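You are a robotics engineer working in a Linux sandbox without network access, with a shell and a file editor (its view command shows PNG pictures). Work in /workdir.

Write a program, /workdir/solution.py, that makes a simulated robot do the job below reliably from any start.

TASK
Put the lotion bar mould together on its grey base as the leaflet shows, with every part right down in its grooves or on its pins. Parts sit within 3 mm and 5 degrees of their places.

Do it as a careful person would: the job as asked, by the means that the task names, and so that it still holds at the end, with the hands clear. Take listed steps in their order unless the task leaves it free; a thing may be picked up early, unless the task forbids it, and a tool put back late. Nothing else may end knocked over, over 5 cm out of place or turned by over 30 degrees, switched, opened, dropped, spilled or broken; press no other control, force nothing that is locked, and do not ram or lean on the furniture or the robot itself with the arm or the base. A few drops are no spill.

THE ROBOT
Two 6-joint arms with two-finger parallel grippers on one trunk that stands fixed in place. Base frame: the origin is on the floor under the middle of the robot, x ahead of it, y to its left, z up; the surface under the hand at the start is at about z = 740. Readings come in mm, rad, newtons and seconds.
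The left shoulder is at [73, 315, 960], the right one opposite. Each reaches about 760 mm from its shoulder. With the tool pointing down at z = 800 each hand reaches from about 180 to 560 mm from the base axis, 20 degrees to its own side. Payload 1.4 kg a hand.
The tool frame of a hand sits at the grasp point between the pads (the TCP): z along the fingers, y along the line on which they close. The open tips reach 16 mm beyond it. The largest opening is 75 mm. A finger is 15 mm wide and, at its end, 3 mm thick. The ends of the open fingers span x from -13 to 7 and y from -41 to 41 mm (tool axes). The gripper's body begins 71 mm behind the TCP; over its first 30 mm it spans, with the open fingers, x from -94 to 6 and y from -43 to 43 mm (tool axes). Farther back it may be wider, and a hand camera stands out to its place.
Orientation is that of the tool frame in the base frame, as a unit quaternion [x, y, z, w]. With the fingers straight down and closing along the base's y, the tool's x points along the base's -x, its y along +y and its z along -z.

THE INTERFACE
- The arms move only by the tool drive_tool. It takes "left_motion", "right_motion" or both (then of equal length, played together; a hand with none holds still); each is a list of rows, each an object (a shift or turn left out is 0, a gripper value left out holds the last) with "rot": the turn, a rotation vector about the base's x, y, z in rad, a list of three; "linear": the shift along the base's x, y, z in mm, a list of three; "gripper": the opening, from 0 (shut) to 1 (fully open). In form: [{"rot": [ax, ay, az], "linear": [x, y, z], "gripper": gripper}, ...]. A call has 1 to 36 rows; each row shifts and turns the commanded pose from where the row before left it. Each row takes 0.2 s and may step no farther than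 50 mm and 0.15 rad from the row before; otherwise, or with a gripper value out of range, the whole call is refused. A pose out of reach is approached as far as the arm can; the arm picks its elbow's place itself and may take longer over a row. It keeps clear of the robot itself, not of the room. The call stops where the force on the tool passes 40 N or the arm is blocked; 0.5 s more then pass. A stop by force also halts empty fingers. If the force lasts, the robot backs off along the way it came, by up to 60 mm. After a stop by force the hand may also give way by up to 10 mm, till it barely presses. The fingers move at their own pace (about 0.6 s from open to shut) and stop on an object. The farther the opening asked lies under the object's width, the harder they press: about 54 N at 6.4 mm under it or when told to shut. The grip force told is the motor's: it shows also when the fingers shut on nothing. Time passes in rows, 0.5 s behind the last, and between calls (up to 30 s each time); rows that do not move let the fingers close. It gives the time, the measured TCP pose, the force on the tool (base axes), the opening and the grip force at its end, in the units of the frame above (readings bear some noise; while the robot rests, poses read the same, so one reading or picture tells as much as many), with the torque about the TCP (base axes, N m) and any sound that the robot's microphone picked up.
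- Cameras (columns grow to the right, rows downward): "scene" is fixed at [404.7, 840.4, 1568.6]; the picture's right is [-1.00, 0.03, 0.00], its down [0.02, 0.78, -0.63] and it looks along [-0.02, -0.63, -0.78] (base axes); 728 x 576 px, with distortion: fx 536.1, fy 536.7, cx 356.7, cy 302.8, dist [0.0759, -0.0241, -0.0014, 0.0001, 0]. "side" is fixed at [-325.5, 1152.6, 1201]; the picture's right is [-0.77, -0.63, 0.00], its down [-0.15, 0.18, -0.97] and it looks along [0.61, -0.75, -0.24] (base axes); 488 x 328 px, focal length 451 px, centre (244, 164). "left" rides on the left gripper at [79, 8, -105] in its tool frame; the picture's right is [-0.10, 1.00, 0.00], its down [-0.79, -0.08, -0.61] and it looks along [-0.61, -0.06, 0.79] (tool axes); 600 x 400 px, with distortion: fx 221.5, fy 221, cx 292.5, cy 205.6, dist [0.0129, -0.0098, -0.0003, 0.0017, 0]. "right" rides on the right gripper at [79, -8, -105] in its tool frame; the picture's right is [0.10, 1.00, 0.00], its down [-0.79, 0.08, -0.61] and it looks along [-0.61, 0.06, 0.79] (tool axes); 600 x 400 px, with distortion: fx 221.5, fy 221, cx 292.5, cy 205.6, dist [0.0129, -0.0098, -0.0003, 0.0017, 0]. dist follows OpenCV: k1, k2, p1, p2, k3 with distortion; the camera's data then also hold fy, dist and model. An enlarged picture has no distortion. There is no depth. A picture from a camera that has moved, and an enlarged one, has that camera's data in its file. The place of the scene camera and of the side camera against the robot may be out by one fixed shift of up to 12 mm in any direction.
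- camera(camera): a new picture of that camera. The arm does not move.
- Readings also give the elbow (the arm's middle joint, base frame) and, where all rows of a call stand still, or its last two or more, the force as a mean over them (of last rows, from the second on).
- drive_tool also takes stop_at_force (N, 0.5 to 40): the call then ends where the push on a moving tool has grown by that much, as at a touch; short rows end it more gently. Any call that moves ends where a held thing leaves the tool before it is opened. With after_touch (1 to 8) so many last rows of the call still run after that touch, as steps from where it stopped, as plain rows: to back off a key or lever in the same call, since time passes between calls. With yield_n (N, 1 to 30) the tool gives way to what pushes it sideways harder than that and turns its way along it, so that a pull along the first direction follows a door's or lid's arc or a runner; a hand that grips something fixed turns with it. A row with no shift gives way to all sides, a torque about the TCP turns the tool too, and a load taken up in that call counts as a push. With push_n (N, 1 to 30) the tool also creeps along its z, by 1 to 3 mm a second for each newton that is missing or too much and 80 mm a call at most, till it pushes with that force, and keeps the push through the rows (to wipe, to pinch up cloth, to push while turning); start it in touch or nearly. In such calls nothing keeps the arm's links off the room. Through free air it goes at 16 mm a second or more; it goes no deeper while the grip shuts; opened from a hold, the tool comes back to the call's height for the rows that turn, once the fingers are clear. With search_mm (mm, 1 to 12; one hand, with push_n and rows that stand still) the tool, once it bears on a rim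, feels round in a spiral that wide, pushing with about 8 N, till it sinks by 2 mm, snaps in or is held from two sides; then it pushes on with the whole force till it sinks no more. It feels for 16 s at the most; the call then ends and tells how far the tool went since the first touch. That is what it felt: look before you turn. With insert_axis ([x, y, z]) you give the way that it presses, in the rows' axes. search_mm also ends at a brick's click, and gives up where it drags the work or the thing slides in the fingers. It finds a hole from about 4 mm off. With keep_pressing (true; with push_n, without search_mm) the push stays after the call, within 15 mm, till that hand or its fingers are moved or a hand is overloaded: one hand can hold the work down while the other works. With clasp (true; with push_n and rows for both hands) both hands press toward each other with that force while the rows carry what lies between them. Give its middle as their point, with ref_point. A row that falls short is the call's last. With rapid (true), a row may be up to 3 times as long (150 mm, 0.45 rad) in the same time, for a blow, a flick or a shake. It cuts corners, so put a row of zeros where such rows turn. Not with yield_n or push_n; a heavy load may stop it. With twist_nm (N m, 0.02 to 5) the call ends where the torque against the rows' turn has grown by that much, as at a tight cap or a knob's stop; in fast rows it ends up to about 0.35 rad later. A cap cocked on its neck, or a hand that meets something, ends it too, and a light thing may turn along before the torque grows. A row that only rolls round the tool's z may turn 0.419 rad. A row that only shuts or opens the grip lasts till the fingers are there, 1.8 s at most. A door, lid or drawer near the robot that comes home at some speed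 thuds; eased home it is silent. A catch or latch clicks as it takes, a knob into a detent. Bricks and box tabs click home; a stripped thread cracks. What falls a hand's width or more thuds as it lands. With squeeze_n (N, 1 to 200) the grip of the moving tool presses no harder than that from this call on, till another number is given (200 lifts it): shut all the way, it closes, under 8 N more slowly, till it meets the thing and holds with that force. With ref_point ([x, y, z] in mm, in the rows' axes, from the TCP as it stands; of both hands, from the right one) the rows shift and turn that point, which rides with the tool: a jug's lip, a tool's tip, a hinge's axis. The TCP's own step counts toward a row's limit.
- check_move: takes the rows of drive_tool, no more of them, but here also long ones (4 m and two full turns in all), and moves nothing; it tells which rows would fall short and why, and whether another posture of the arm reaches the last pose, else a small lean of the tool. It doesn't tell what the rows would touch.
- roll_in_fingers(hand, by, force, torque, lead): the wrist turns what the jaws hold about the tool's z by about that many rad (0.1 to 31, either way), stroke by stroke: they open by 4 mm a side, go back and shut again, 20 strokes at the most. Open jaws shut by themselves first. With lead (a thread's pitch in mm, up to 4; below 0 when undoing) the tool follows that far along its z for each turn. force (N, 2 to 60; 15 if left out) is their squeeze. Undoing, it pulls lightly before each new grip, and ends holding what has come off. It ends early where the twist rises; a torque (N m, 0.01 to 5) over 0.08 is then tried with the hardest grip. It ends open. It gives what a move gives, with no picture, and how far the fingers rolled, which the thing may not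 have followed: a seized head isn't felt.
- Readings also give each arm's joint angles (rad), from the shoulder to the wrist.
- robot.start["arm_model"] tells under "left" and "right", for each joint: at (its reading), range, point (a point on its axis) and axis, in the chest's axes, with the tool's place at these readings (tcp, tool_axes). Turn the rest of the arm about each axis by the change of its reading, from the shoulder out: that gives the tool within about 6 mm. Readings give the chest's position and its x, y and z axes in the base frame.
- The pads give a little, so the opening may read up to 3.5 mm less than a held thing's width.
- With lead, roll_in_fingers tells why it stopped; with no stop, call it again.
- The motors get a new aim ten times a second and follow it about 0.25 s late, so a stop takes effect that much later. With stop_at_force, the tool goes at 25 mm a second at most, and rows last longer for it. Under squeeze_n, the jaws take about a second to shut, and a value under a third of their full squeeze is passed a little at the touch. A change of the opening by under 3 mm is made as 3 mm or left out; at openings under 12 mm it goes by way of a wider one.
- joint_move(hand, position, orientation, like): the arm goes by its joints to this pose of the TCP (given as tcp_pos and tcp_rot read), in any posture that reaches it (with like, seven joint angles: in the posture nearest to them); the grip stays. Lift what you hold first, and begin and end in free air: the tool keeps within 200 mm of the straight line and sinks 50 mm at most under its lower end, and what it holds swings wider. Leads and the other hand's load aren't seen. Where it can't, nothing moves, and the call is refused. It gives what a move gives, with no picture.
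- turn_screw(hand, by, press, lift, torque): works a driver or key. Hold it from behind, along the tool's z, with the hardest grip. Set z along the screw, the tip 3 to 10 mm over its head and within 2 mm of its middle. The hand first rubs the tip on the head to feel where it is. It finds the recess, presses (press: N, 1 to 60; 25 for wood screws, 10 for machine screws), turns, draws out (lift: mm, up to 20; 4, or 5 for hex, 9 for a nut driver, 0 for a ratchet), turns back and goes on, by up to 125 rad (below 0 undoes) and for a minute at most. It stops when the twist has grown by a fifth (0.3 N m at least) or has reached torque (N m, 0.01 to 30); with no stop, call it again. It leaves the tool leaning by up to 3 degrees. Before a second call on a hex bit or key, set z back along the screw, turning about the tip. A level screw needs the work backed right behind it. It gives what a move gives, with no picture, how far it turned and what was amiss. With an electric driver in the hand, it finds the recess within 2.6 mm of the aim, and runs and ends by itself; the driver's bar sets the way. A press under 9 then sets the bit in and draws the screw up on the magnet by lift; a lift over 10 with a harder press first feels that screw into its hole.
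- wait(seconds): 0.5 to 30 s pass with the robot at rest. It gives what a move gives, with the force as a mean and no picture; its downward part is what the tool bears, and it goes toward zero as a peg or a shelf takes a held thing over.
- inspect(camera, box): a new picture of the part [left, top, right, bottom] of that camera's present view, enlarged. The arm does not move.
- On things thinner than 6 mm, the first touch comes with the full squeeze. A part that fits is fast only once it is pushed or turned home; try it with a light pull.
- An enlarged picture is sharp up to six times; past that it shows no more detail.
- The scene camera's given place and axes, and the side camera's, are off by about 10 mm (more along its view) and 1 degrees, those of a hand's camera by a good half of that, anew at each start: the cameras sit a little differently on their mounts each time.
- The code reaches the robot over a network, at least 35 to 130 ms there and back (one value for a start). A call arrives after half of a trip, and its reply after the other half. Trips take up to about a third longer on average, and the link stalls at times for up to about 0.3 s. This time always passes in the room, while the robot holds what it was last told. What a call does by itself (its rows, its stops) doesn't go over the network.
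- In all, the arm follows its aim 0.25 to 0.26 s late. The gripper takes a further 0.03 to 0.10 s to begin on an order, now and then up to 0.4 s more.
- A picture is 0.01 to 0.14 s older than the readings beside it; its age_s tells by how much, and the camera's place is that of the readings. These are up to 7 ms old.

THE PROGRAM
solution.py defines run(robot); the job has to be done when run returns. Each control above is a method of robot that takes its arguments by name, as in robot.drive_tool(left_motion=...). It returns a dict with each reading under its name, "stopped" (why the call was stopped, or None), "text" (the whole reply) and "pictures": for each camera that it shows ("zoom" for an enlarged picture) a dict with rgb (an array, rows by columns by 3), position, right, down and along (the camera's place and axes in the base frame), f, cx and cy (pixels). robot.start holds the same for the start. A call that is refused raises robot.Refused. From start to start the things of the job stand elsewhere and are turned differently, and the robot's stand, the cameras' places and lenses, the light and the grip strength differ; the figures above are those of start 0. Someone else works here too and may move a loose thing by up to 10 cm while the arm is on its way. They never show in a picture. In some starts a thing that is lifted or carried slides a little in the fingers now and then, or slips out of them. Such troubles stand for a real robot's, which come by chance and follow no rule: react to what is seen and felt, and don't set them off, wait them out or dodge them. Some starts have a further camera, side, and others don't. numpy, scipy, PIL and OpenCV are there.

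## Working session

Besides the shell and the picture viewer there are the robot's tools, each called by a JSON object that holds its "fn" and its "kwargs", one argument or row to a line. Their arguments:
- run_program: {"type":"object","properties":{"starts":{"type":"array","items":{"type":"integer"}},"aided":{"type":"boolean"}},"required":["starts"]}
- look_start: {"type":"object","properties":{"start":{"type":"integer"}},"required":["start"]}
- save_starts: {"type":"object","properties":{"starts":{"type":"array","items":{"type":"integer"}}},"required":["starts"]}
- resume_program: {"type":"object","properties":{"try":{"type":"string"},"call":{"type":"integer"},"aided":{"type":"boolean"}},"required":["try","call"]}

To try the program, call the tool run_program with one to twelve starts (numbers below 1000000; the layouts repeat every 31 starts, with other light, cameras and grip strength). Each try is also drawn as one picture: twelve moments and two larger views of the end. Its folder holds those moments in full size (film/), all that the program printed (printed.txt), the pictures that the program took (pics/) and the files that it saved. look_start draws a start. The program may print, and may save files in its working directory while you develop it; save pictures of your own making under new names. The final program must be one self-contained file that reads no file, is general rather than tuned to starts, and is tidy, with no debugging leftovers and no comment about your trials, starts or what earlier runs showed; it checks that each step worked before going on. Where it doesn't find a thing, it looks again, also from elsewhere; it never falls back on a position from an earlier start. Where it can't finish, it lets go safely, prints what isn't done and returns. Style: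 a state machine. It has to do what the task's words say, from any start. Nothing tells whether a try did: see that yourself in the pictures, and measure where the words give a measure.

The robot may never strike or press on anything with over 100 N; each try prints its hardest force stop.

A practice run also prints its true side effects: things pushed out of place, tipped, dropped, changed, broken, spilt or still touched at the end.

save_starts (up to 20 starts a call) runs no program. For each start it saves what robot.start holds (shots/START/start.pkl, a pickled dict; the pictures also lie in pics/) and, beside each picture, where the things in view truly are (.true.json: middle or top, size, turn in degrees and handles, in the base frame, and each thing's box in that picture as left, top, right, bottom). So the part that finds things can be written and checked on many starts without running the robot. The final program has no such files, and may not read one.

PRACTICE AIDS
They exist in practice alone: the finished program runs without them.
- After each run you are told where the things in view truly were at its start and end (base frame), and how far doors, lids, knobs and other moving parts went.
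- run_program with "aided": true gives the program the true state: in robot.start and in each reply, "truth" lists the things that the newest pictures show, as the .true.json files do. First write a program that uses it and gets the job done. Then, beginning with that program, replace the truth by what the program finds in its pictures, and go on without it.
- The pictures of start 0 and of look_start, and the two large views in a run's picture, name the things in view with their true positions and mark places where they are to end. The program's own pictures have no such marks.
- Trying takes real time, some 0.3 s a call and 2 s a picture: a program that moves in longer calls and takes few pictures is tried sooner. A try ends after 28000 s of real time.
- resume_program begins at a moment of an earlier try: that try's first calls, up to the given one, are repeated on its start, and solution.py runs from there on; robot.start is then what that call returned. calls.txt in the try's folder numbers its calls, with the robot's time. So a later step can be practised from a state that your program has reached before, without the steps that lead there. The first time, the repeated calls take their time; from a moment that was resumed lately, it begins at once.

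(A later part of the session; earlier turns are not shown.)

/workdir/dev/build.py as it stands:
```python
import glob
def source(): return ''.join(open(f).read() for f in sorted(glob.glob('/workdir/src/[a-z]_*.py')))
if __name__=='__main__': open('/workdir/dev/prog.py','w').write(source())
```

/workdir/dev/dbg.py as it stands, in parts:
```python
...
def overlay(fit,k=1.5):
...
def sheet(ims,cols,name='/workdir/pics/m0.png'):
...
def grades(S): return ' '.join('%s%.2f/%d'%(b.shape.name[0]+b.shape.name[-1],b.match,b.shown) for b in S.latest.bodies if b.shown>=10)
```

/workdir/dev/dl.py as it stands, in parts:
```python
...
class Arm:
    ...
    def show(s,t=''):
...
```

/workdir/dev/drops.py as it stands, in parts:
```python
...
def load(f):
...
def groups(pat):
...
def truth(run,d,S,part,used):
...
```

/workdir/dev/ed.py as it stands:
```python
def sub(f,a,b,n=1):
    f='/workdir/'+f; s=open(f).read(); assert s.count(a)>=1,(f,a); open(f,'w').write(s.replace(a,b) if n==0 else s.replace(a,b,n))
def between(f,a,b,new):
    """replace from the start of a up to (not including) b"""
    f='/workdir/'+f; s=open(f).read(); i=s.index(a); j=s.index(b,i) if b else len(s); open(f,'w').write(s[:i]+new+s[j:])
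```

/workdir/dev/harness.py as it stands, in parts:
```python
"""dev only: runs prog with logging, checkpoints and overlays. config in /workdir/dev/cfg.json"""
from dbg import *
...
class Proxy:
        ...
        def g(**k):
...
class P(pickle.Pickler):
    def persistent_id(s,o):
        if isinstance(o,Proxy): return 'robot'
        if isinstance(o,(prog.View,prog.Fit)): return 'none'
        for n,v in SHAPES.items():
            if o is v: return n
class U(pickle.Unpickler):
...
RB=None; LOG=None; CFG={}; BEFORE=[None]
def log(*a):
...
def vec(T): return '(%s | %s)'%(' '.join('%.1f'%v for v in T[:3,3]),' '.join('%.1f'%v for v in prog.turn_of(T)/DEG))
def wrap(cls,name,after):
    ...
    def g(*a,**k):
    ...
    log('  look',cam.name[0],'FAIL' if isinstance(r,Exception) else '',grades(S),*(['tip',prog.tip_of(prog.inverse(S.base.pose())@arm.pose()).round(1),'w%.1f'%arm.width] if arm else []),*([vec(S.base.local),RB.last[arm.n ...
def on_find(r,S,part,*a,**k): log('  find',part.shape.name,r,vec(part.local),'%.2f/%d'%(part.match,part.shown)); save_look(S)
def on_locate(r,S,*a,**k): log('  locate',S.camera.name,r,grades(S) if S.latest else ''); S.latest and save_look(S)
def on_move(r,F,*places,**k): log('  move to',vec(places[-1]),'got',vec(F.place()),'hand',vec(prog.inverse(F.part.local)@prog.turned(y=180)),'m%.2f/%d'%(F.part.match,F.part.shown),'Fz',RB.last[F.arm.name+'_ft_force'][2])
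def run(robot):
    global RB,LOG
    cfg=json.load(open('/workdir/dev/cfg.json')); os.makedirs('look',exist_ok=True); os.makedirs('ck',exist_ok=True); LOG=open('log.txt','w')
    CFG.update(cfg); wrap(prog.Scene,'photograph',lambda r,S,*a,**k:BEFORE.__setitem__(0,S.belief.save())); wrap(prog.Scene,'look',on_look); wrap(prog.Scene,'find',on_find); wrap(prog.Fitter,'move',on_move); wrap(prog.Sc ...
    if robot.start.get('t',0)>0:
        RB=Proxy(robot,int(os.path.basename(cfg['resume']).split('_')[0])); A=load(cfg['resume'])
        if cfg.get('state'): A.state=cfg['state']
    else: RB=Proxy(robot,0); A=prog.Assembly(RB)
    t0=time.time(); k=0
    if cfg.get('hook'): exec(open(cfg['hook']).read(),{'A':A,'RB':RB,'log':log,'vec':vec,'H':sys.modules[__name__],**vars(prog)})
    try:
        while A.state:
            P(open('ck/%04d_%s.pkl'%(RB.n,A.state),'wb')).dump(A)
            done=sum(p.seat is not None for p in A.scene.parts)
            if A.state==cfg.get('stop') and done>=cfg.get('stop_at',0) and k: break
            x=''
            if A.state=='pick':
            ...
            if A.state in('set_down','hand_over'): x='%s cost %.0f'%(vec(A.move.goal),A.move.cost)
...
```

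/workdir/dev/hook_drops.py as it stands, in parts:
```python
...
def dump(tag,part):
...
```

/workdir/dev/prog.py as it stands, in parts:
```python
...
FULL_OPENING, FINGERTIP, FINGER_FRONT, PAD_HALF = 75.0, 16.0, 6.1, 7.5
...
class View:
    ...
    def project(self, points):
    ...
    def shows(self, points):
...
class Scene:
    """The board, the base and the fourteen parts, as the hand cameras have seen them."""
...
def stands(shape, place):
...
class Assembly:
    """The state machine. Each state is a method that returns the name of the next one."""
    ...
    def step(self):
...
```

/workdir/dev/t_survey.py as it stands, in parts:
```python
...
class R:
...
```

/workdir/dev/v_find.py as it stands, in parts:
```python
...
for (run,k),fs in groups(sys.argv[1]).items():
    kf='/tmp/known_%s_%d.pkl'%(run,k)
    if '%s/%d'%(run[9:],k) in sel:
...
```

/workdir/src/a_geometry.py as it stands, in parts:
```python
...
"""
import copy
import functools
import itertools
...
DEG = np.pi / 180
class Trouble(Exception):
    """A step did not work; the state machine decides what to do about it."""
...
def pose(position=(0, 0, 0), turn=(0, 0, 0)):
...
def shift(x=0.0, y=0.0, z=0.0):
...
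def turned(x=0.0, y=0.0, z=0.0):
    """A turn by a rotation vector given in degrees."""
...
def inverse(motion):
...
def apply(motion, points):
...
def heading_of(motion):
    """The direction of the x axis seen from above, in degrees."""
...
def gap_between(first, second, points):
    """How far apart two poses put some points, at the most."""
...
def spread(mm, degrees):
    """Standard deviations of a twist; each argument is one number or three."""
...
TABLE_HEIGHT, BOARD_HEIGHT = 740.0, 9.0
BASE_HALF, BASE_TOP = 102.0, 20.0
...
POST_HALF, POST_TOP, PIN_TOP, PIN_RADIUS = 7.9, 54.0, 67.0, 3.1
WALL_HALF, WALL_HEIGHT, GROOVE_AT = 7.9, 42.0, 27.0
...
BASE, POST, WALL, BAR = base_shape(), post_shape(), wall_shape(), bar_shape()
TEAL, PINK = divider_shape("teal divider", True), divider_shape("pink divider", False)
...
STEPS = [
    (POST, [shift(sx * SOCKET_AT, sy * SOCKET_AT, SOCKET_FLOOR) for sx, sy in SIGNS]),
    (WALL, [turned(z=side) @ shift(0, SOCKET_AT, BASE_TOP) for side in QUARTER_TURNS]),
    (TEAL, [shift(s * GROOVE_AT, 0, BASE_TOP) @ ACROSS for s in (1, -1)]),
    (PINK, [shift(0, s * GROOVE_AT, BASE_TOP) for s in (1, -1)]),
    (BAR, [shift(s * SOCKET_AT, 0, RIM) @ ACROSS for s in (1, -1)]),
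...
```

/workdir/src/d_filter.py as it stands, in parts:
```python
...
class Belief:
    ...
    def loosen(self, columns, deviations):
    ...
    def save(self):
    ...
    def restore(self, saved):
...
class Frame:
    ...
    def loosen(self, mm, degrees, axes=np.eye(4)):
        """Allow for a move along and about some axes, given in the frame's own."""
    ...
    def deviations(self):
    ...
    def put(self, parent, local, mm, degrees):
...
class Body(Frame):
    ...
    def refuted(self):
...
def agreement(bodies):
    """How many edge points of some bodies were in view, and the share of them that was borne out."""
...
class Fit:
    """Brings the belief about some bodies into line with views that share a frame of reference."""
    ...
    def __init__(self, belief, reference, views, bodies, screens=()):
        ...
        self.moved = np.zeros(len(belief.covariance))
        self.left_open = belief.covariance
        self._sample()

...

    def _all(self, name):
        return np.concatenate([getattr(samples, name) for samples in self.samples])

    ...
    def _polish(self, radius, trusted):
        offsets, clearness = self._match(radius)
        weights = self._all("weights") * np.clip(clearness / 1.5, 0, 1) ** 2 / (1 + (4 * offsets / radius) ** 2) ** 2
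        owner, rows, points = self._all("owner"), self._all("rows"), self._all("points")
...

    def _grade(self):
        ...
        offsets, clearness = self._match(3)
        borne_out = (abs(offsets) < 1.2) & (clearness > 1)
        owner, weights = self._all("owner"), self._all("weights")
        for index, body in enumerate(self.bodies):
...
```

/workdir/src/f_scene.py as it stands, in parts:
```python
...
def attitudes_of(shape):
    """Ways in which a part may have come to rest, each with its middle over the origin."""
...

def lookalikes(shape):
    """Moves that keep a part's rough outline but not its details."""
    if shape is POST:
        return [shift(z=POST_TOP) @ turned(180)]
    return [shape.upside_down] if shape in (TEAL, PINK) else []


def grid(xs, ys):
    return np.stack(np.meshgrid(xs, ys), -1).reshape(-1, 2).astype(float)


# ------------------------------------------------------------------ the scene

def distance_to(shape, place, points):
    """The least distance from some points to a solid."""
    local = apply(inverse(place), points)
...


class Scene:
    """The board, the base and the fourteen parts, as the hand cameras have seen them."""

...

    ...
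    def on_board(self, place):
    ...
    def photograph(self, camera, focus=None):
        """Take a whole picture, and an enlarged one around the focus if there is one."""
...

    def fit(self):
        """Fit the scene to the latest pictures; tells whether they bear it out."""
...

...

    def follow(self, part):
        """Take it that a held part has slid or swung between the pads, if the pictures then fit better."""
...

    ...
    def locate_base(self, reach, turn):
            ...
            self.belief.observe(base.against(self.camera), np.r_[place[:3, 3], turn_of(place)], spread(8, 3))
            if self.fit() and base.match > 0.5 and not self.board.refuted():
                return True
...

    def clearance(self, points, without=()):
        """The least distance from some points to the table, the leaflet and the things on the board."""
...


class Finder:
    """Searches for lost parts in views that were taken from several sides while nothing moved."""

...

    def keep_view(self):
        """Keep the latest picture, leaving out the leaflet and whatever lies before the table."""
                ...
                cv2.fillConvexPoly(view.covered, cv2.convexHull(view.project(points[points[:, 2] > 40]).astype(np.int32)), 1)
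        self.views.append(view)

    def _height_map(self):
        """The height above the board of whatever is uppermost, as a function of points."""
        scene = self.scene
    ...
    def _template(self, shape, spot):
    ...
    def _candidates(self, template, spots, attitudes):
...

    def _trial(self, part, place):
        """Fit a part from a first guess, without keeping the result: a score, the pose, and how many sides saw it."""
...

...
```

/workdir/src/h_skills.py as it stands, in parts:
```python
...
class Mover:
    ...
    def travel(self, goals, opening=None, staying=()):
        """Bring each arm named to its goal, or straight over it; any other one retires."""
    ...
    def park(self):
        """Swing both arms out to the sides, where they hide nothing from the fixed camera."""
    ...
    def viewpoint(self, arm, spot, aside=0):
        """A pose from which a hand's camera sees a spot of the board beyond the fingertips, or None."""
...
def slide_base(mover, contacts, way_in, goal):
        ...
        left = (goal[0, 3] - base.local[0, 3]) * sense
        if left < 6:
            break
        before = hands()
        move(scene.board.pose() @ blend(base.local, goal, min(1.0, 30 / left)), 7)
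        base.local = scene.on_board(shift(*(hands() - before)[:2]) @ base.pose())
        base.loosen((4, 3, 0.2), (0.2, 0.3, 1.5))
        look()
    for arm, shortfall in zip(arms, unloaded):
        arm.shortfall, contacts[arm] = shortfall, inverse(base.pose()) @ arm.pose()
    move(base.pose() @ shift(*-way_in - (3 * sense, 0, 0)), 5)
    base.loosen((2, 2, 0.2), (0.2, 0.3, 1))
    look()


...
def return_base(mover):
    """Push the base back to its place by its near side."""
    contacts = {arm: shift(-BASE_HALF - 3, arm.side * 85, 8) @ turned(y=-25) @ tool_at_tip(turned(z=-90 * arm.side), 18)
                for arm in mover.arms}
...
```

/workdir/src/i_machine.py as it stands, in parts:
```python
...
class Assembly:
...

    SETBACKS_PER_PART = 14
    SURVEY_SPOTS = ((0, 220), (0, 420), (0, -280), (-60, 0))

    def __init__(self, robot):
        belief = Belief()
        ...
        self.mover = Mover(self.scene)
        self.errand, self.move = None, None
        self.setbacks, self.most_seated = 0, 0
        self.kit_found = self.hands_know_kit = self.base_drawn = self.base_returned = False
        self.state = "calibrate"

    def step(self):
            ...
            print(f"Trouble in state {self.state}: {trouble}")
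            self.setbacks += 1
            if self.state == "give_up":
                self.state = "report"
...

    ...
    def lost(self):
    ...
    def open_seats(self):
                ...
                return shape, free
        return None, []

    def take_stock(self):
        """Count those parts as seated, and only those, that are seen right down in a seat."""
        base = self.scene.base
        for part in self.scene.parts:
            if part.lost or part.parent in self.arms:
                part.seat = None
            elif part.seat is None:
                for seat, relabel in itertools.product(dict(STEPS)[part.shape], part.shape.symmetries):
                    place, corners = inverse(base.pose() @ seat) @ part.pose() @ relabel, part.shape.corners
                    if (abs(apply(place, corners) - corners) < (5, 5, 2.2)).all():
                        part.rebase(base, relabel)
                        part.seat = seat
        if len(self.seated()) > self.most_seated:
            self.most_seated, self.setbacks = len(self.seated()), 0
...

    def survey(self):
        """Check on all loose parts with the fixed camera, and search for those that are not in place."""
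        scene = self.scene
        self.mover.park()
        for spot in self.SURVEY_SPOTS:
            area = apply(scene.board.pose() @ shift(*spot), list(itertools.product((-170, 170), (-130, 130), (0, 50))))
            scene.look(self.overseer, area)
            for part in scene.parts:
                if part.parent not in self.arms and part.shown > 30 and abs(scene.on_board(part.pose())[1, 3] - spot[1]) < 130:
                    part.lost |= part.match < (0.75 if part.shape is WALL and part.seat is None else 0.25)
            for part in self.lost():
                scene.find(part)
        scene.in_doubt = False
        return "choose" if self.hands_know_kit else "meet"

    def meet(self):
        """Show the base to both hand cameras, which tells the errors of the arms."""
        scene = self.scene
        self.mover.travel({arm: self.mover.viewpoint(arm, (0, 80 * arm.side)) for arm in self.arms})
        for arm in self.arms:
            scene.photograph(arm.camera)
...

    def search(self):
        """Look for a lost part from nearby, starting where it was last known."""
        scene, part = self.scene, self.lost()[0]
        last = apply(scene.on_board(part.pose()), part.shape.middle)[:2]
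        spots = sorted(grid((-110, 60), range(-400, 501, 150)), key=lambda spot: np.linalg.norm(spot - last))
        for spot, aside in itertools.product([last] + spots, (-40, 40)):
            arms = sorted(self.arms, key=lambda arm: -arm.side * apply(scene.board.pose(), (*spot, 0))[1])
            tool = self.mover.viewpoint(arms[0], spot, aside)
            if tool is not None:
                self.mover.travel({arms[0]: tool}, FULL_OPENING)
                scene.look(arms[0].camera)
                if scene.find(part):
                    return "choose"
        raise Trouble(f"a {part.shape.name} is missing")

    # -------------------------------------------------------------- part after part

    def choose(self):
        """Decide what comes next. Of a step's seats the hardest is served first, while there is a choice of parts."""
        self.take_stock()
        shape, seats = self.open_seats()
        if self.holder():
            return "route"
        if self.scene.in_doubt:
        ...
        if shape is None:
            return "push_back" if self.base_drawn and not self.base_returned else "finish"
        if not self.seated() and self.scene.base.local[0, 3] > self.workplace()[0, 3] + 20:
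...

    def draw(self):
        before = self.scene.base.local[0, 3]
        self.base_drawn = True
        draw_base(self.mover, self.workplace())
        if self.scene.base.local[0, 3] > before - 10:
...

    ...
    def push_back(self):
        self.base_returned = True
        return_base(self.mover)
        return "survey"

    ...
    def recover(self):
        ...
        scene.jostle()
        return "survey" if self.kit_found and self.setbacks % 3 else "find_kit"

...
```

```bash
cd /workdir; cp -r src /tmp/src_bak2; cat > /tmp/e1.py <<'E'
import sys; sys.path.insert(0,'/workdir/dev')
from ed import *
# ---- filter
sub('src/d_filter.py','def _all(self, name)','def gather(self, name)')
sub('src/d_filter.py','self._all(','self.gather(',0)
sub('src/d_filter.py','''        borne_out = (abs(offsets) < 1.2) & (clearness > 1)
''','''        self.borne_out = borne_out = (abs(offsets) < 1.2) & (clearness > 1)
''')
sub('src/d_filter.py','''        self.left_open = belief.covariance
''','''        self.left_open, self.borne_out = belief.covariance, None
''')
# ---- scene
between('src/f_scene.py','def lookalikes(shape):','def grid(','''def lookalikes(shape):
    """Moves that keep a part's rough outline but not its details."""
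    if shape is POST:
        return [shift(z=POST_TOP) @ turned(180)]
    return [shape.upside_down] if shape in (TEAL, PINK) else []


def on_details(shape, points):
    """Which edge points lie on those details: a post's pin, a divider's slots."""
    if shape is POST:
        return points[:, 2] > POST_TOP + 1
    return (abs(abs(points[:, 0]) - GROOVE_AT) < 3) & (shape in (TEAL, PINK))


''')
between('src/f_scene.py','def distance_to(shape','class Scene:','''def distances_to(shape, place, points):
    """The distances from some points to a solid; those over 15 mm are rough."""
    local = apply(inverse(place), points)
    distances = np.linalg.norm(np.maximum(np.maximum(shape.low - local, local - shape.high), 0), axis=1)
    near = distances < 15
    outside = np.maximum(np.maximum(shape.boxes[:, 0] - local[near, None], local[near, None] - shape.boxes[:, 1]), 0)
    distances[near] = np.minimum(15, np.linalg.norm(outside, axis=2).min(1))
    return distances


''')
between('src/f_scene.py','    def fit(self):','    def follow(self','''    def mould(self):
        return [self.base] + [part for part in self.parts if part.seat is not None and not part.lost]

    def fit(self):
        """Fit the scene to the latest pictures; tells whether they bear it out."""
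        bodies = self.bodies()
        loose = [body for body in bodies if body.parent is not None and (body.deviations() > spread(1.5, 1.5)).any()]
        anchors = [body for body in bodies if body not in loose and body.parent not in loose + self.arms]
        self.latest = Fit(self.belief, self.camera, self.views, bodies)
        self.latest.run(anchors)
        shown, match = agreement(self.mould())
        return (shown < 120 or match > 0.22) and any(
            shown > 30 and match > least for (shown, match), least in ((agreement(anchors), 0.42), (agreement(bodies), 0.55)))

    def unsettle(self, amount):
        """Allow that a hand's camera looks another way than was believed, or that things have moved."""
        if self.camera.parent:
            self.belief.loosen(self.camera.parent.columns[6:], np.full(6, amount * DEG))
        else:
            self.board.loosen((5 * amount, 5 * amount, 0), (0, 0, 0.6 * amount))
        if amount > 0.5:
            self.base.loosen((4 * amount, 4 * amount, 0), (0, 0, 1.5 * amount))

    def look(self, camera, focus=None):
        """Take pictures and update all that they show."""
        self.photograph(camera, focus)
        for body in [self.base] + self.parts:
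            body.loosen((0.05, 0.05, 0.01), (0.01, 0.01, 0.03))
        held = camera.parent and camera.parent.held
        if held:
            held.loosen((0.06, 0.03, 0.06), (0.05, 0.1, 0.05))
        before = self.belief.save()
        for amount in (0, 0.5, 1.0, 2.0):
            self.unsettle(amount)
            if self.fit():
                break
            self.belief.restore(before)
        else:
            raise Trouble("the pictures do not match the kit")
        if held:
            self.follow(held)
        self.in_doubt |= any(part.shown > 80 and part.match < 0.2 for part in self.bodies()[2:])

''')
sub('src/f_scene.py','if self.fit() and base.match > 0.5 and not self.board.refuted():','if self.fit() and agreement(self.mould())[1] > 0.5 and not self.board.refuted():')
between('src/f_scene.py','    def clearance(self','class Finder:','''    def clearances(self, points, without=()):
        """The distances from some points to the nearest of the table, the leaflet and the things on the board."""
        board = self.board.pose()
        gaps = [apply(inverse(board), points)[:, 2] + BOARD_HEIGHT, distances_to(self.LEAFLET, board, points)]
        return np.min(gaps + [distances_to(body.shape, body.pose(), points) for body in self.bodies()
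                              if body not in without and body.parent not in self.arms], 0)

    def clearance(self, points, without=()):
        return self.clearances(points, without).min()

    def area(self, spot, half_x, half_y):
        """The corners of a patch of the board, up to the height of the parts."""
        return apply(self.board.pose() @ shift(*spot), list(itertools.product((-half_x, half_x), (-half_y, half_y), (0, 50))))


# place: on the board; match: the share of its edges that is seen; parallax: between the views of it, in degrees
Guess = namedtuple("Guess", "score place match parallax")


''')
sub('src/f_scene.py','''        self.views.append(view)

    def _height_map''','''        self.views.append(view)
        del self.views[len(SURVEY_SPOTS):-3]

    def _height_map''')
between('src/f_scene.py','    def _trial(self',None,'''    def _has_wrong_colour(self, part):
        """The two kinds of divider differ in little but their colour."""
        colours = [np.zeros((1, 3))]
        for view in self.views:
            points = apply(view.to_camera @ part.local, part.shape.core)
            if view.shows(points).any():
                colours.append(view.colours(view.project(points[view.shows(points)])[None])[0])
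        redness = np.median(np.concatenate(colours) @ (1, -1, 0))
        return (part.shape is TEAL and redness > 20) or (part.shape is PINK and redness < -10)

    def _trial(self, part, place):
        """Fit a part from a first guess, without keeping the result."""
        scene, shape = self.scene, part.shape
        before, others = scene.belief.save(), scene.bodies()
        part.put(scene.board, place, 1.5, 1.5 + 2.5 * shape.axis)
        fit = Fit(scene.belief, scene.board, self.views, [part], others)
        fit.run([])
        details = fit.gather("weights") * on_details(shape, fit.gather("points"))
        score = (part.match - 0.4) * np.sqrt(part.shown) + details @ (fit.borne_out - 0.4) / np.sqrt(details.sum() + 1)
        rays = np.array([inverse(samples.view.to_camera)[:3, 3] - part.local[:3, 3]
                         for samples in fit.samples if samples.weights.sum() > 25]).reshape(-1, 3)
        rays /= np.linalg.norm(rays, axis=1)[:, None]
        guess = Guess(score, part.local, part.match, np.arccos((rays @ rays.T).min(initial=1.0).clip(-1, 1)) / DEG)
        if (scene.clearances(apply(part.pose(), shape.core)) <= 0).mean() > 0.2 or self._has_wrong_colour(part):
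            guess = guess._replace(score=0.0, match=0.0)
        scene.belief.restore(before)
        return guess

    def best_guess(self, part, spot, reach, attitudes):
        """The likeliest place of a part: where it was, in a seat, or in some attitude within reach of a spot."""
        scene, spots = self.scene, grid(np.arange(-200, 215, 4.5), np.arange(-560, 600, 4.5))
        spots = spots[np.linalg.norm(spots - spot, axis=1) < reach]
        places = [scene.on_board(part.pose())] + [scene.base.local @ seat for seat in dict(STEPS)[part.shape]]
        places += self._candidates(self._template(part.shape, spot), spots, attitudes)
        guesses = sorted((self._trial(part, place) for place in places), key=lambda guess: -guess.score)
        guesses += [self._trial(part, guess.place @ move) for guess in guesses[:3] for move in lookalikes(part.shape)]
        return max(guesses, key=lambda guess: guess.score)

    def adopt(self, part, guess):
        part.put(self.scene.board, guess.place, 1.4, 1.4 + 2 * part.shape.axis)
        part.lost, part.seat = False, None
''')
sub('src/f_scene.py','''# place: on the board; match''','''SURVEY_SPOTS = ((0, 220), (0, 420), (0, -280), (-60, 0))

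# place: on the board; match''')
# ---- skills
sub('src/a_geometry.py','import copy\n','import contextlib\nimport copy\n')
sub('src/h_skills.py','''        return None


# ------------------------------------------------------------------ taking''','''        return None

    def peer(self, spot, aside):
        """Look at a spot of the board from one side; tells whether a hand could get there."""
        y = apply(self.scene.board.pose(), (*spot, 0))[1]
        for arm in sorted(self.arms, key=lambda arm: -arm.side * y):
            tool = self.viewpoint(arm, spot, aside)
            if tool is not None:
                self.travel({arm: tool}, FULL_OPENING)
                self.scene.look(arm.camera, self.scene.area(spot, 120, 120))
                return True
        return False


# ------------------------------------------------------------------ taking''')
sub('src/h_skills.py','''        if left < 6:
            break
''','''        if left < 8:
            break
''')
sub('src/h_skills.py','''        base.loosen((4, 3, 0.2), (0.2, 0.3, 1.5))
        look()
''','''        base.loosen((4, 3, 0.5), (0.3, 0.8, 1.5))
        with contextlib.suppress(Trouble):
            look()
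''')
sub('src/h_skills.py','''    base.loosen((2, 2, 0.2), (0.2, 0.3, 1))
    look()
''','''    flat = shift(*base.local[:2, 3]) @ turned(z=heading_of(base.local))
    base.put(scene.board, flat, (3, 3, 0.1), (0.05, 0.05, 1.2))
    look()
''')
sub('src/h_skills.py','shift(-BASE_HALF - 3, arm.side * 85, 8)','shift(-BASE_HALF - 3, arm.side * 85, 14)')
# ---- machine
sub('src/i_machine.py','''    SURVEY_SPOTS = ((0, 220), (0, 420), (0, -280), (-60, 0))
''','')
sub('src/i_machine.py','''        self.errand, self.move = None, None
        self.setbacks, self.most_seated = 0, 0
        self.kit_found = self.hands_know_kit = self.base_drawn = self.base_returned = False
        self.state = "calibrate"
''','''        self.finder, self.errand, self.move = None, None, None
        self.setbacks, self.most_seated, self.pushes = 0, 0, 0
        self.kit_found = self.hands_know_kit = False
        self.state, self.failed_state = "calibrate", None
''')
sub('src/i_machine.py','''            self.setbacks += 1
            if self.state == "give_up":''','''            self.setbacks, self.failed_state = self.setbacks + 1, self.state
            if self.state == "give_up":''')
between('src/i_machine.py','    def survey(self):','    def meet(self):','''    def survey(self):
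        """Check on all parts with the fixed camera. Its pictures also serve in the search for missing ones."""
        scene = self.scene
        self.mover.park()
        self.finder = Finder(scene)
        for spot in SURVEY_SPOTS:
            scene.look(self.overseer, scene.area(spot, 170, 130))
            self.finder.keep_view()
            for part in scene.bodies()[2:]:
                if part.parent not in self.arms and part.shown > 30 and abs(scene.on_board(part.pose())[1, 3] - spot[1]) < 130:
                    part.lost = part.match < (0.75 if part.shape is WALL and part.seat is None else 0.25)
        scene.in_doubt = False
        for part in self.lost() if not self.hands_know_kit else []:
            upright = [attitude for attitude in attitudes_of(part.shape) if stands(part.shape, attitude)]
            guess = self.finder.best_guess(part, part.local[:2, 3], 330, upright)
            if guess.match > 0.7:
                self.finder.adopt(part, guess)
        return "choose" if self.hands_know_kit else "meet"

''')
between('src/i_machine.py','    def search(self):','    # -------------------------------------------------------------- part after part','''    def search(self):
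        """Look for a lost part from nearby, starting where it was last known. A find must hold from two sides."""
        part = self.lost()[0]
        last = self.scene.on_board(part.pose())
        spots = sorted(grid((-90, 90), range(-480, 521, 200)), key=lambda spot: np.linalg.norm(spot - last[:2, 3]))
        for spot in [last[:2, 3]] + spots:
            aim = spot
            for count, aside in enumerate((-40, 40, 0)):
                if self.mover.peer(aim, aside):
                    self.finder.keep_view()
                guess = self.finder.best_guess(part, spot, 170, attitudes_of(part.shape))
                unmoved = gap_between(guess.place, last, part.shape.corners) < 4
                if count and guess.parallax > 25 and guess.match > (0.45 if unmoved else 0.6):
                    self.finder.adopt(part, guess)
                    return "choose"
                if guess.match > 0.5:
                    aim = apply(guess.place, part.shape.middle)[:2]
                elif count:
                    break
        self.setbacks += 4
        raise Trouble(f"a {part.shape.name} is missing")

''')
sub('src/i_machine.py','''            return "push_back" if self.base_drawn and not self.base_returned else "finish"''','''            return "push_back" if self.scene.base.local[0, 3] < -20 and self.pushes < 3 else "finish"''')
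sub('src/i_machine.py','''        self.base_drawn = True
''','')
sub('src/i_machine.py','''        self.base_returned = True
        return_base(self.mover)
        return "survey"''','''        self.pushes += 1
        return_base(self.mover)
        return "survey"''')
sub('src/i_machine.py','''        return "survey" if self.kit_found and self.setbacks % 3 else "find_kit"''','''        return "find_kit" if self.failed_state in ("calibrate", "find_kit", "survey", "meet") else "survey"''')
# ---- harness
sub('dev/harness.py',"wrap(prog.Scene,'find',on_find);","wrap(prog.Finder,'best_guess',on_find);")
between('dev/harness.py','def on_find(','def on_locate',"""def on_find(r,F,part,spot,*a,**k):
    log('  guess',part.shape.name,'near',np.round(spot),'score %.1f match %.2f par %.0f'%(r.score,r.match,r.parallax),vec(r.place),'mid',prog.apply(r.place,part.shape.middle).round(0))
    S=F.scene; b=S.belief.save(); part.put(S.board,r.place,.3,.3); fit=prog.Fit(S.belief,S.board,F.views,[part],S.bodies()); c=prog.apply(r.place,[part.shape.middle]); ims=[]
    for s,im in zip(fit.samples,overlay(fit,1.0)):
        if len(s.pixels)>5: v=s.view; ims.append(cv2.getRectSubPix(im,(400,300),tuple(np.clip(v.project(prog.apply(v.to_camera,c))[0],(200,150),v.size-(200,150)))))
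    S.belief.restore(b)
    if ims: Image.fromarray(np.concatenate(ims[-4:],1)).save('look/%04d_guess%d.jpg'%(RB.n,S.parts.index(part)),quality=88)
""")
sub('dev/harness.py',"if isinstance(o,(prog.View,prog.Fit)): return 'none'","if isinstance(o,(prog.View,prog.Fit,prog.Finder)): return 'none'")
E
python3 /tmp/e1.py; python3 dev/build.py; cat > dev/t_find.py <<'E'
from drops import *
used={}; known={}; ims=[]; sel=sys.argv[2:]; TR=[]
_t=Finder._trial
def trial(s,*a): r=_t(s,*a); TR.append(r); return r
Finder._trial=trial
for (run,k),fs in groups(sys.argv[1]).items():
    d,S,part=load(fs[0]); c,t=truth(run,d,S,part,used.setdefault((run,part.shape),[]))
    if t is None or c[2]<-100: continue
    used[run,part.shape].append(c); out=[]; kf='/tmp/known_%s_%d.pkl'%(run,k)
    if sel and '%s/%d'%(run[9:],k) not in sel:
        if os.path.exists(kf): known[run,k]=pickle.load(open(kf,'rb'))
        continue
    F=Finder(None); t0=time.time(); TR.clear()
    for f in fs:
        d,S,part=load(f); F.scene=S
        for (r,j),pl in known.items():
            if r==run and j!=k: S.parts[j].put(S.board,pl,1,1); S.parts[j].lost=False
        F.keep_view()
    best=F.best_guess(part,apply(part.local,part.shape.middle)[:2],170,attitudes_of(part.shape))
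    for n,(score,pl,m,par) in enumerate(sorted(TR,key=lambda g:-g.score)[:4]):
        e=np.linalg.norm(apply(pl,part.shape.middle)-c); tilt=np.arccos(pl[2,2])/DEG
        good=e<3.5 and min(abs(tilt-t['tilt']),abs(180-tilt-t['tilt']) if part.shape in(WALL,BAR) else 99)<6
        out.append('%s e%.0f t%.0f %.1f %.2f p%d'%('OK ' if good else 'bad',e,tilt,score,m,par))
        if good and (run,k) not in known: known[run,k]=pl; pickle.dump(pl,open(kf,'wb'))
    if sel:
        part.put(S.board,best.place,.3,.3); fit=Fit(S.belief,S.board,F.views,[part],S.bodies()); o=overlay(fit,1.0)
        for v,im in zip(F.views,o): ims.append(cv2.getRectSubPix(im,(400,300),tuple(np.clip(v.project(apply(v.to_camera,[c]))[0],(200,150),v.size-(200,150)))))
        ims+=[ims[-1]*0]*(3-len(o))
    print(run[9:]+'/%d'%k,part.shape.name[:6],'tilt',t['tilt'],'|',' | '.join(out),'%.0fs'%(time.time()-t0),flush=True)
if ims: sheet(ims,3)
E
cd dev; (timeout 550 python3 t_survey.py > /tmp/ts.txt 2>&1 &) ; timeout 550 python3 t_find.py '023_*'; cat /tmp/ts.txt
```

```text
0/12 lock b tilt 0 | OK  e1 t1 10.4 0.95 p78 | OK  e1 t179 10.2 0.93 p79 | OK  e1 t1 10.2 0.93 p78 | bad e6 t36 4.8 0.64 p79 4s
0/4 wall tilt 90 | OK  e1 t90 10.8 0.85 p65 | OK  e1 t90 10.7 0.86 p60 | bad e5 t102 3.6 0.55 p61 | bad e53 t90 3.2 0.56 p65 4s
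0/3 corner tilt 90 | OK  e0 t90 7.8 0.76 p62 | OK  e0 t90 6.6 0.70 p62 | OK  e2 t87 4.8 0.57 p62 | bad e13 t90 4.0 0.69 p62 2s
0/8 teal d tilt 90 | OK  e1 t90 14.0 0.98 p51 | OK  e1 t90 14.0 0.98 p51 | OK  e1 t90 14.0 0.98 p51 | OK  e1 t88 3.8 0.75 p50 6s
0/10 teal d tilt 60 | OK  e1 t60 9.8 0.95 p39 | bad e2 t67 6.8 0.71 p71 | bad e157 t8 2.6 0.37 p0 | bad e1 t120 2.3 0.63 p41 6s
0/11 pink d tilt 65 | OK  e1 t66 15.4 0.96 p66 | OK  e1 t66 15.4 0.96 p66 | bad e1 t114 3.5 0.61 p75 | bad e1 t114 3.3 0.61 p75 5s
0/2 corner tilt 90 | OK  e1 t90 7.2 0.81 p55 | OK  e1 t90 6.9 0.81 p56 | OK  e0 t90 6.8 0.81 p56 | bad e13 t90 4.4 0.79 p53 2s
1/3 corner tilt 90 | OK  e2 t87 4.1 0.59 p64 | bad e13 t92 2.3 0.58 p64 | OK  e2 t90 1.9 0.54 p64 | bad e13 t88 1.1 0.52 p64 2s
1/2 corner tilt 90 | OK  e1 t90 5.5 0.77 p32 | OK  e1 t90 5.2 0.68 p32 | bad e14 t89 3.9 0.74 p29 | bad e14 t91 3.0 0.70 p29 2s
1/13 lock b tilt 0 | OK  e0 t1 8.0 0.86 p34 | OK  e0 t1 8.0 0.86 p34 | OK  e0 t179 8.0 0.86 p34 | OK  e0 t1 8.0 0.86 p34 3s
1/1 corner tilt 15 | bad e99 t103 8.2 0.77 p61 | bad e87 t77 7.5 0.76 p63 | bad e86 t77 1.8 0.57 p64 | bad e96 t112 1.4 0.49 p62 2s
13/12 lock b tilt 180 | OK  e1 t180 10.3 0.95 p73 | OK  e1 t0 10.3 0.95 p72 | bad e1 t54 3.0 0.57 p71 | bad e4 t39 2.3 0.51 p72 4s
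13/8 teal d tilt 90 | OK  e1 t90 13.7 0.97 p70 | OK  e1 t90 2.6 0.61 p64 | bad e53 t90 1.5 0.45 p73 | bad e54 t90 1.4 0.43 p68 6s
13/6 wall tilt 0 | OK  e1 t0 11.8 0.88 p60 | bad e55 t0 3.9 0.56 p65 | bad e53 t0 3.1 0.53 p55 | bad e5 t12 0.3 0.41 p58 5s
13/0 corner tilt 90 | OK  e1 t90 6.5 0.78 p34 | bad e14 t90 6.1 0.79 p42 | bad e11 t44 0.6 0.50 p41 | bad e216 t0 0.0 0.00 p0 2s
13/13 lock b tilt 0 | OK  e1 t2 12.8 0.96 p68 | OK  e1 t178 12.8 0.96 p69 | OK  e1 t1 12.4 0.97 p68 | bad e1 t126 5.2 0.63 p70 4s
13/7 wall tilt 0 | OK  e0 t0 12.5 0.91 p82 | OK  e0 t180 12.5 0.90 p88 | OK  e0 t0 12.5 0.90 p82 | bad e54 t0 4.5 0.58 p82 4s
20/10 teal d tilt 90 | OK  e0 t90 11.9 0.94 p79 | OK  e0 t90 4.1 0.72 p77 | bad e55 t90 1.5 0.40 p84 | bad e58 t90 -0.3 0.39 p83 5s
20/4 wall tilt 3 | OK  e1 t177 12.0 0.97 p82 | OK  e1 t177 12.0 0.98 p82 | OK  e1 t3 11.9 0.97 p75 | bad e54 t3 3.3 0.56 p82 3s
20/2 corner tilt 90 | OK  e0 t90 5.7 0.79 p70 | bad e13 t89 3.0 0.72 p77 | OK  e2 t91 2.3 0.47 p70 | bad e12 t90 1.1 0.50 p77 2s
20/3 corner tilt 99 | OK  e1 t99 8.1 0.88 p64 | bad e13 t81 5.4 0.81 p68 | OK  e3 t96 1.9 0.52 p65 | bad e14 t70 1.4 0.54 p67 2s
20/13 lock b tilt 0 | OK  e0 t1 11.6 0.93 p45 | OK  e0 t1 11.6 0.94 p45 | OK  e0 t2 11.5 0.93 p45 | OK  e0 t179 11.5 0.92 p46 4s
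20/5 wall tilt 3 | OK  e1 t3 13.5 0.96 p66 | OK  e1 t3 13.4 0.96 p66 | bad e54 t3 4.4 0.58 p66 | bad e54 t3 4.3 0.57 p66 4s
20/1 corner tilt 90 | OK  e1 t90 5.4 0.74 p70 | OK  e1 t90 5.2 0.72 p70 | bad e14 t90 2.5 0.68 p68 | bad e14 t90 2.3 0.66 p68 2s
20/6 wall tilt 0 | OK  e0 t0 12.3 0.90 p68 | OK  e0 t0 12.3 0.90 p68 | OK  e0 t180 12.3 0.90 p73 | OK  e0 t180 12.2 0.90 p73 4s
24/7 wall tilt 180 | OK  e2 t0 8.2 0.81 p47 | OK  e2 t0 8.1 0.81 p47 | bad e54 t1 4.8 0.69 p51 | bad e54 t1 4.0 0.63 p51 4s
24/11 pink d tilt 58 | OK  e1 t61 14.6 0.97 p38 | OK  e1 t59 14.0 0.96 p38 | OK  e1 t59 14.0 0.96 p38 | bad e1 t120 2.6 0.70 p41 6s
24/13 lock b tilt 0 | OK  e1 t179 11.0 0.91 p62 | OK  e1 t1 11.0 0.91 p61 | bad e7 t36 4.1 0.59 p62 | bad e3 t138 3.2 0.57 p62 4s
24/3 corner tilt 90 | OK  e0 t90 6.8 0.84 p48 | OK  e1 t90 4.9 0.75 p48 | bad e14 t90 4.9 0.81 p47 | bad e14 t89 3.6 0.74 p47 2s
24/0 corner tilt 90 | bad e342 t180 -1.2 0.17 p0 | bad e343 t0 -1.7 0.20 p0 | bad e313 t180 -2.3 0.15 p0 | bad e314 t0 -3.2 0.13 p0 2s
24/9 pink d tilt 0 | OK  e1 t0 12.0 0.84 p39 | OK  e1 t0 11.9 0.84 p39 | bad e47 t5 0.0 0.00 p37 | bad e47 t4 0.0 0.00 p37 5s
24/6 wall tilt 0 | OK  e1 t0 7.9 0.76 p54 | OK  e0 t0 7.5 0.73 p54 | OK  e0 t0 7.5 0.73 p54 | OK  e0 t180 7.5 0.73 p59 5s
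8/10 teal d tilt 0 | OK  e0 t0 15.6 0.96 p65 | OK  e0 t0 15.5 0.96 p65 | bad e0 t180 5.6 0.72 p70 | bad e0 t180 5.4 0.71 p70 5s
8/8 teal d tilt 0 | OK  e0 t0 14.8 0.96 p63 | OK  e0 t0 14.7 0.96 p63 | bad e6 t15 6.3 0.67 p62 | bad e5 t12 4.5 0.60 p65 6s
8/0 corner tilt 90 | OK  e0 t90 7.0 0.80 p47 | OK  e0 t90 6.4 0.83 p47 | bad e13 t90 4.4 0.78 p49 | bad e13 t90 4.3 0.78 p49 2s
8/5 wall tilt 0 | OK  e0 t0 12.2 0.97 p43 | bad e3 t9 5.7 0.64 p43 | bad e54 t0 4.4 0.60 p49 | bad e54 t0 3.3 0.58 p39 3s
8/9 pink d tilt 58 | OK  e1 t59 11.8 0.94 p56 | OK  e1 t59 11.8 0.94 p56 | bad e1 t121 3.6 0.69 p65 | bad e1 t121 3.5 0.68 p65 6s
8/4 wall tilt 90 | bad e86 t90 9.5 0.92 p53 | OK  e1 t90 8.6 0.89 p44 | bad e86 t90 6.5 0.75 p50 | bad e50 t90 4.5 0.65 p50 4s
8/13 lock b tilt 0 | OK  e0 t179 11.4 0.93 p65 | OK  e0 t179 11.3 0.92 p65 | OK  e0 t1 11.3 0.92 p64 | OK  e1 t1 11.1 0.92 p64 4s
8/11 pink d tilt 0 | OK  e0 t0 13.1 0.86 p62 | OK  e0 t0 13.0 0.86 p62 | bad e0 t180 0.2 0.51 p66 | bad e0 t180 0.1 0.50 p66 6s
0 [-2. -3.  0.] walls [(2, 2), (3, 2), (0, 0)] lost ['wall']  t10
1 [14. -9. -0.] walls [(3, 0), (2, 0), (1, 0), (0, 0)] lost []  t1
2 [12.  5. -0.] walls [(2, 2), (3, 2), (0, 0)] lost ['wall']  t11
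3 [-3. -9. -0.] walls [(0, 1), (2, 0), (3, 0)] lost ['wall', 'lock bar']  t14
4 [3. 3. 1.] walls [(3, 0), (2, 2), (1, 0), (0, 0)] lost []  t5
5 [-4.  0. -0.] walls [(2, 1), (3, 2), (1, 7), (0, 0)] lost []  t16
6 [-4.  1.  0.] walls [(3, 3), (2, 2)] lost ['wall', 'wall']  t15
7 [-4.  0.  2.] walls [(3, 2), (2, 1), (1, 1), (0, 1)] lost []  t15
8 [ 6.  1. -1.] walls [(3, 1), (2, 0), (0, 0), (1, 1)] lost []  t14
9 [-32. -17.   1.] walls [(3, 2), (2, 1)] lost ['corner post', 'corner post', 'wall', 'wall']  t17
10 [3. 8. 1.] walls [(3, 0), (2, 0), (1, 0), (0, 0)] lost []  t1
11 [16. -8.  0.] walls [(3, 1), (2, 2), (1, 0), (0, 0)] lost []  t12
12 [ 1. 14.  1.] walls [(3, 2), (2, 0), (0, 0)] lost ['wall', 'lock bar']  t11
```

```bash
cd /workdir/dev; cat /tmp/ts.txt | tail -19; cat > /tmp/t9.py <<'E'
import sys; sys.path.insert(0,'/workdir/dev'); n=int(sys.argv[1]); sys.argv=['x','-1']
src=open('/workdir/dev/t_survey.py').read().split('for n in')[0]; exec(src)
r=R(n); A=Assembly(r); S=A.scene; ims=[]
f=Scene.look
def look(s,*a):
    f(s,*a); print(grades(s), s.board.pose()[:3,3], heading_of(s.board.pose()), s.base.local[:3,3]); ims.append(overlay(s.latest,1.0)[-1])
Scene.look=look
A.step(); A.step(); print(grades(S)); ims.append(overlay(S.latest,1.0)[0]); A.step(); sheet(ims[:4],2)
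E
python3 /tmp/t9.py 9
```

```text
0 [-2. -3.  0.] walls [(2, 2), (3, 2), (0, 0)] lost ['wall']  t10
1 [14. -9. -0.] walls [(3, 0), (2, 0), (1, 0), (0, 0)] lost []  t1
2 [12.  5. -0.] walls [(2, 2), (3, 2), (0, 0)] lost ['wall']  t11
3 [-3. -9. -0.] walls [(0, 1), (2, 0), (3, 0)] lost ['wall', 'lock bar']  t14
4 [3. 3. 1.] walls [(3, 0), (2, 2), (1, 0), (0, 0)] lost []  t5
5 [-4.  0. -0.] walls [(2, 1), (3, 2), (1, 7), (0, 0)] lost []  t16
6 [-4.  1.  0.] walls [(3, 3), (2, 2)] lost ['wall', 'wall']  t15
7 [-4.  0.  2.] walls [(3, 2), (2, 1), (1, 1), (0, 1)] lost []  t15
8 [ 6.  1. -1.] walls [(3, 1), (2, 0), (0, 0), (1, 1)] lost []  t14
9 [-32. -17.   1.] walls [(3, 2), (2, 1)] lost ['corner post', 'corner post', 'wall', 'wall']  t17
10 [3. 8. 1.] walls [(3, 0), (2, 0), (1, 0), (0, 0)] lost []  t1
11 [16. -8.  0.] walls [(3, 1), (2, 2), (1, 0), (0, 0)] lost []  t12
12 [ 1. 14.  1.] walls [(3, 2), (2, 0), (0, 0)] lost ['wall', 'lock bar']  t11
13 [15.  1.  1.] walls [(3, 5), (1, 4), (2, 2), (0, 4)] lost []  t14
14 [  4. -23.   1.] walls [(2, 3), (3, 2)] lost ['corner post', 'wall', 'wall']  t15
15 [17. -6.  2.] walls [(3, 0), (2, 0), (1, 1), (0, 0)] lost []  t4
16 [2. 8. 1.] walls [(3, 0), (2, 0), (1, 0), (0, 2)] lost []  t4
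17 [ -2. -16.  -1.] walls [(3, 0), (2, 0), (0, 0)] lost ['wall']  t4
be0.93/62 bd0.86/163 wl0.75/30 wl0.99/21 wl0.14/23 wl0.99/26 tr0.99/17 pr0.94/19 tr0.97/19 pr0.85/20 lr1.00/32 lr1.00/33
be0.79/168 bd0.51/303 ct0.29/47 ct0.44/45 ct0.24/40 ct0.13/39 wl0.57/188 wl0.73/134 wl0.03/137 wl0.72/142 tr0.98/17 pr0.94/19 tr0.97/19 pr0.86/21 lr1.00/31 lr1.00/33 [521.13 -37.65 750.16] 1.0531999485819104 [ 0.13  0.23 -0.  ]
be0.83/94 bd0.45/329 ct0.27/54 ct0.42/47 ct0.24/39 ct0.13/39 tr0.98/17 pr0.94/19 tr0.97/19 pr0.87/23 lr1.00/31 lr1.00/33 [520.79 -37.41 750.23] 1.0488649167473394 [ 0.09  0.19 -0.  ]
be0.95/157 bd0.65/591 tr0.92/128 pr0.92/128 tr0.93/144 pr0.89/157 lr0.97/220 lr0.97/230 [520.26 -37.21 750.36] 1.0340621524175684 [ 0.03  0.16 -0.  ]
be0.87/276 bd0.62/317 tr0.91/150 pr0.92/153 tr0.90/123 pr0.86/22 lr1.00/31 lr1.00/33 [520.25 -37.36 750.37] 1.0397454514712507 [ 0.03  0.15 -0.  ]
```

View /workdir/pics/m0.png

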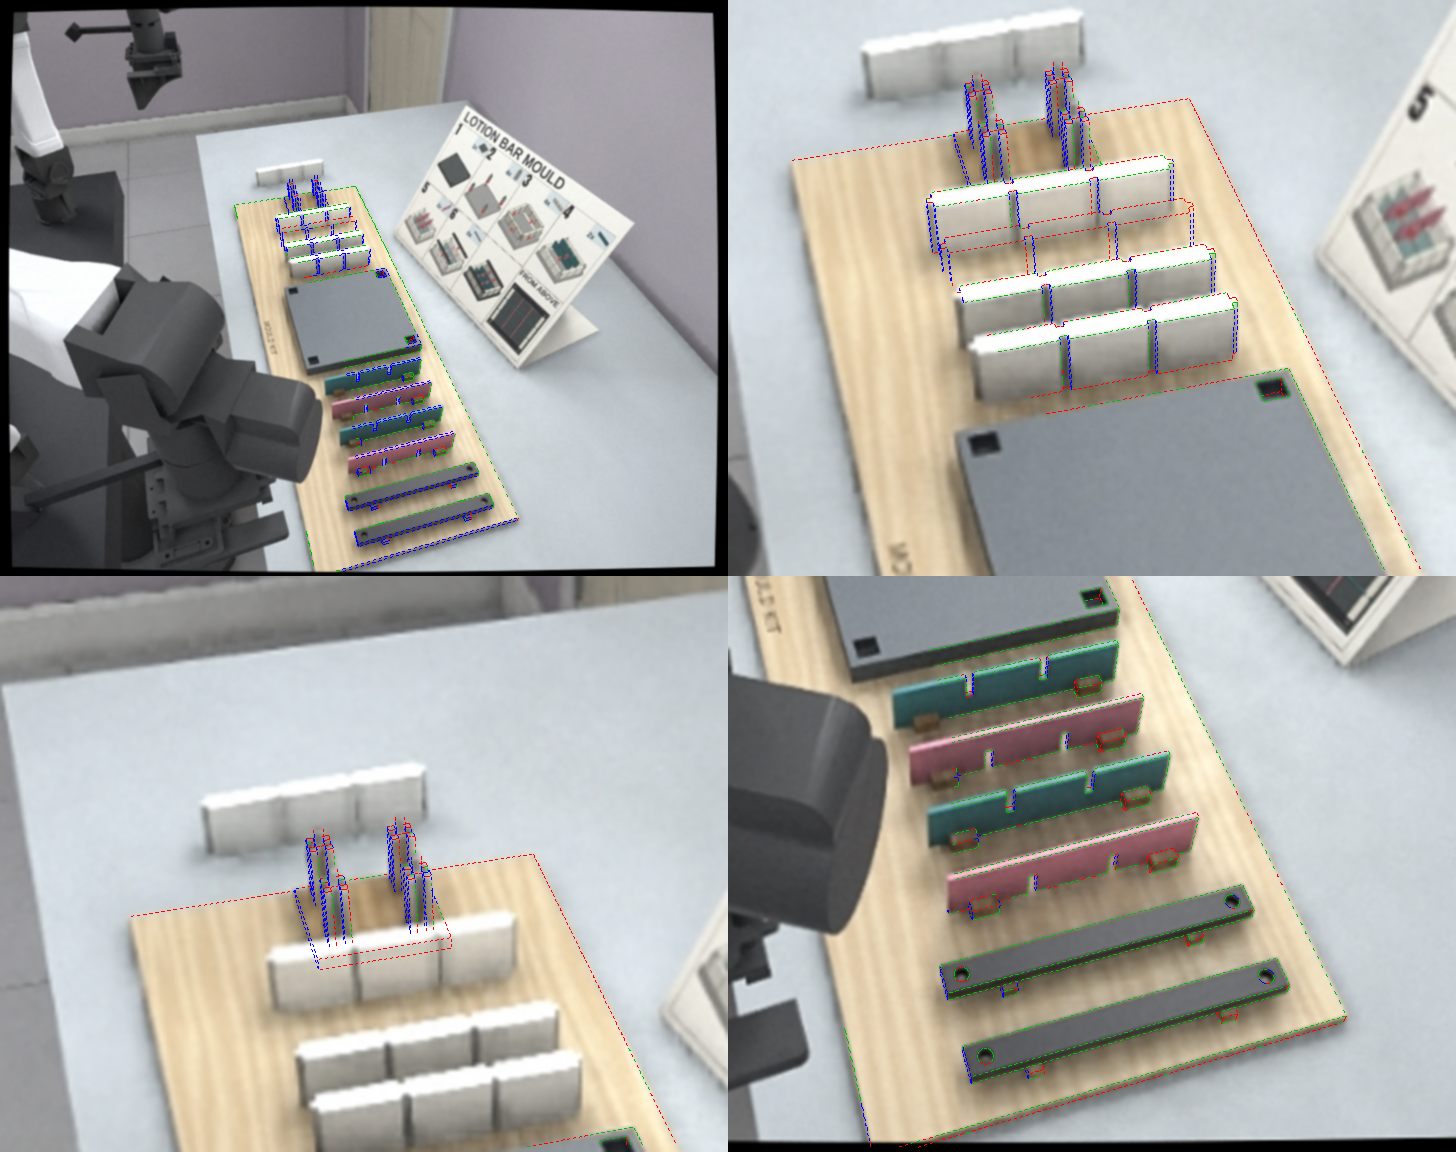

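```bash
cd /workdir; pkill -f t_survey; python3 - <<'E'
import sys; sys.path.insert(0,'/workdir/dev')
from ed import *
sub('src/i_machine.py','''            if guess.match > 0.7:
                self.finder.adopt(part, guess)
''','''            if guess.match > 0.55:
                self.finder.adopt(part, guess)
''')
E
python3 dev/build.py; echo '{}' > dev/cfg.json; cat solution.py
```

```text
import sys; sys.path.insert(0,'/workdir/dev')
import harness
def run(robot): harness.run(robot)
```

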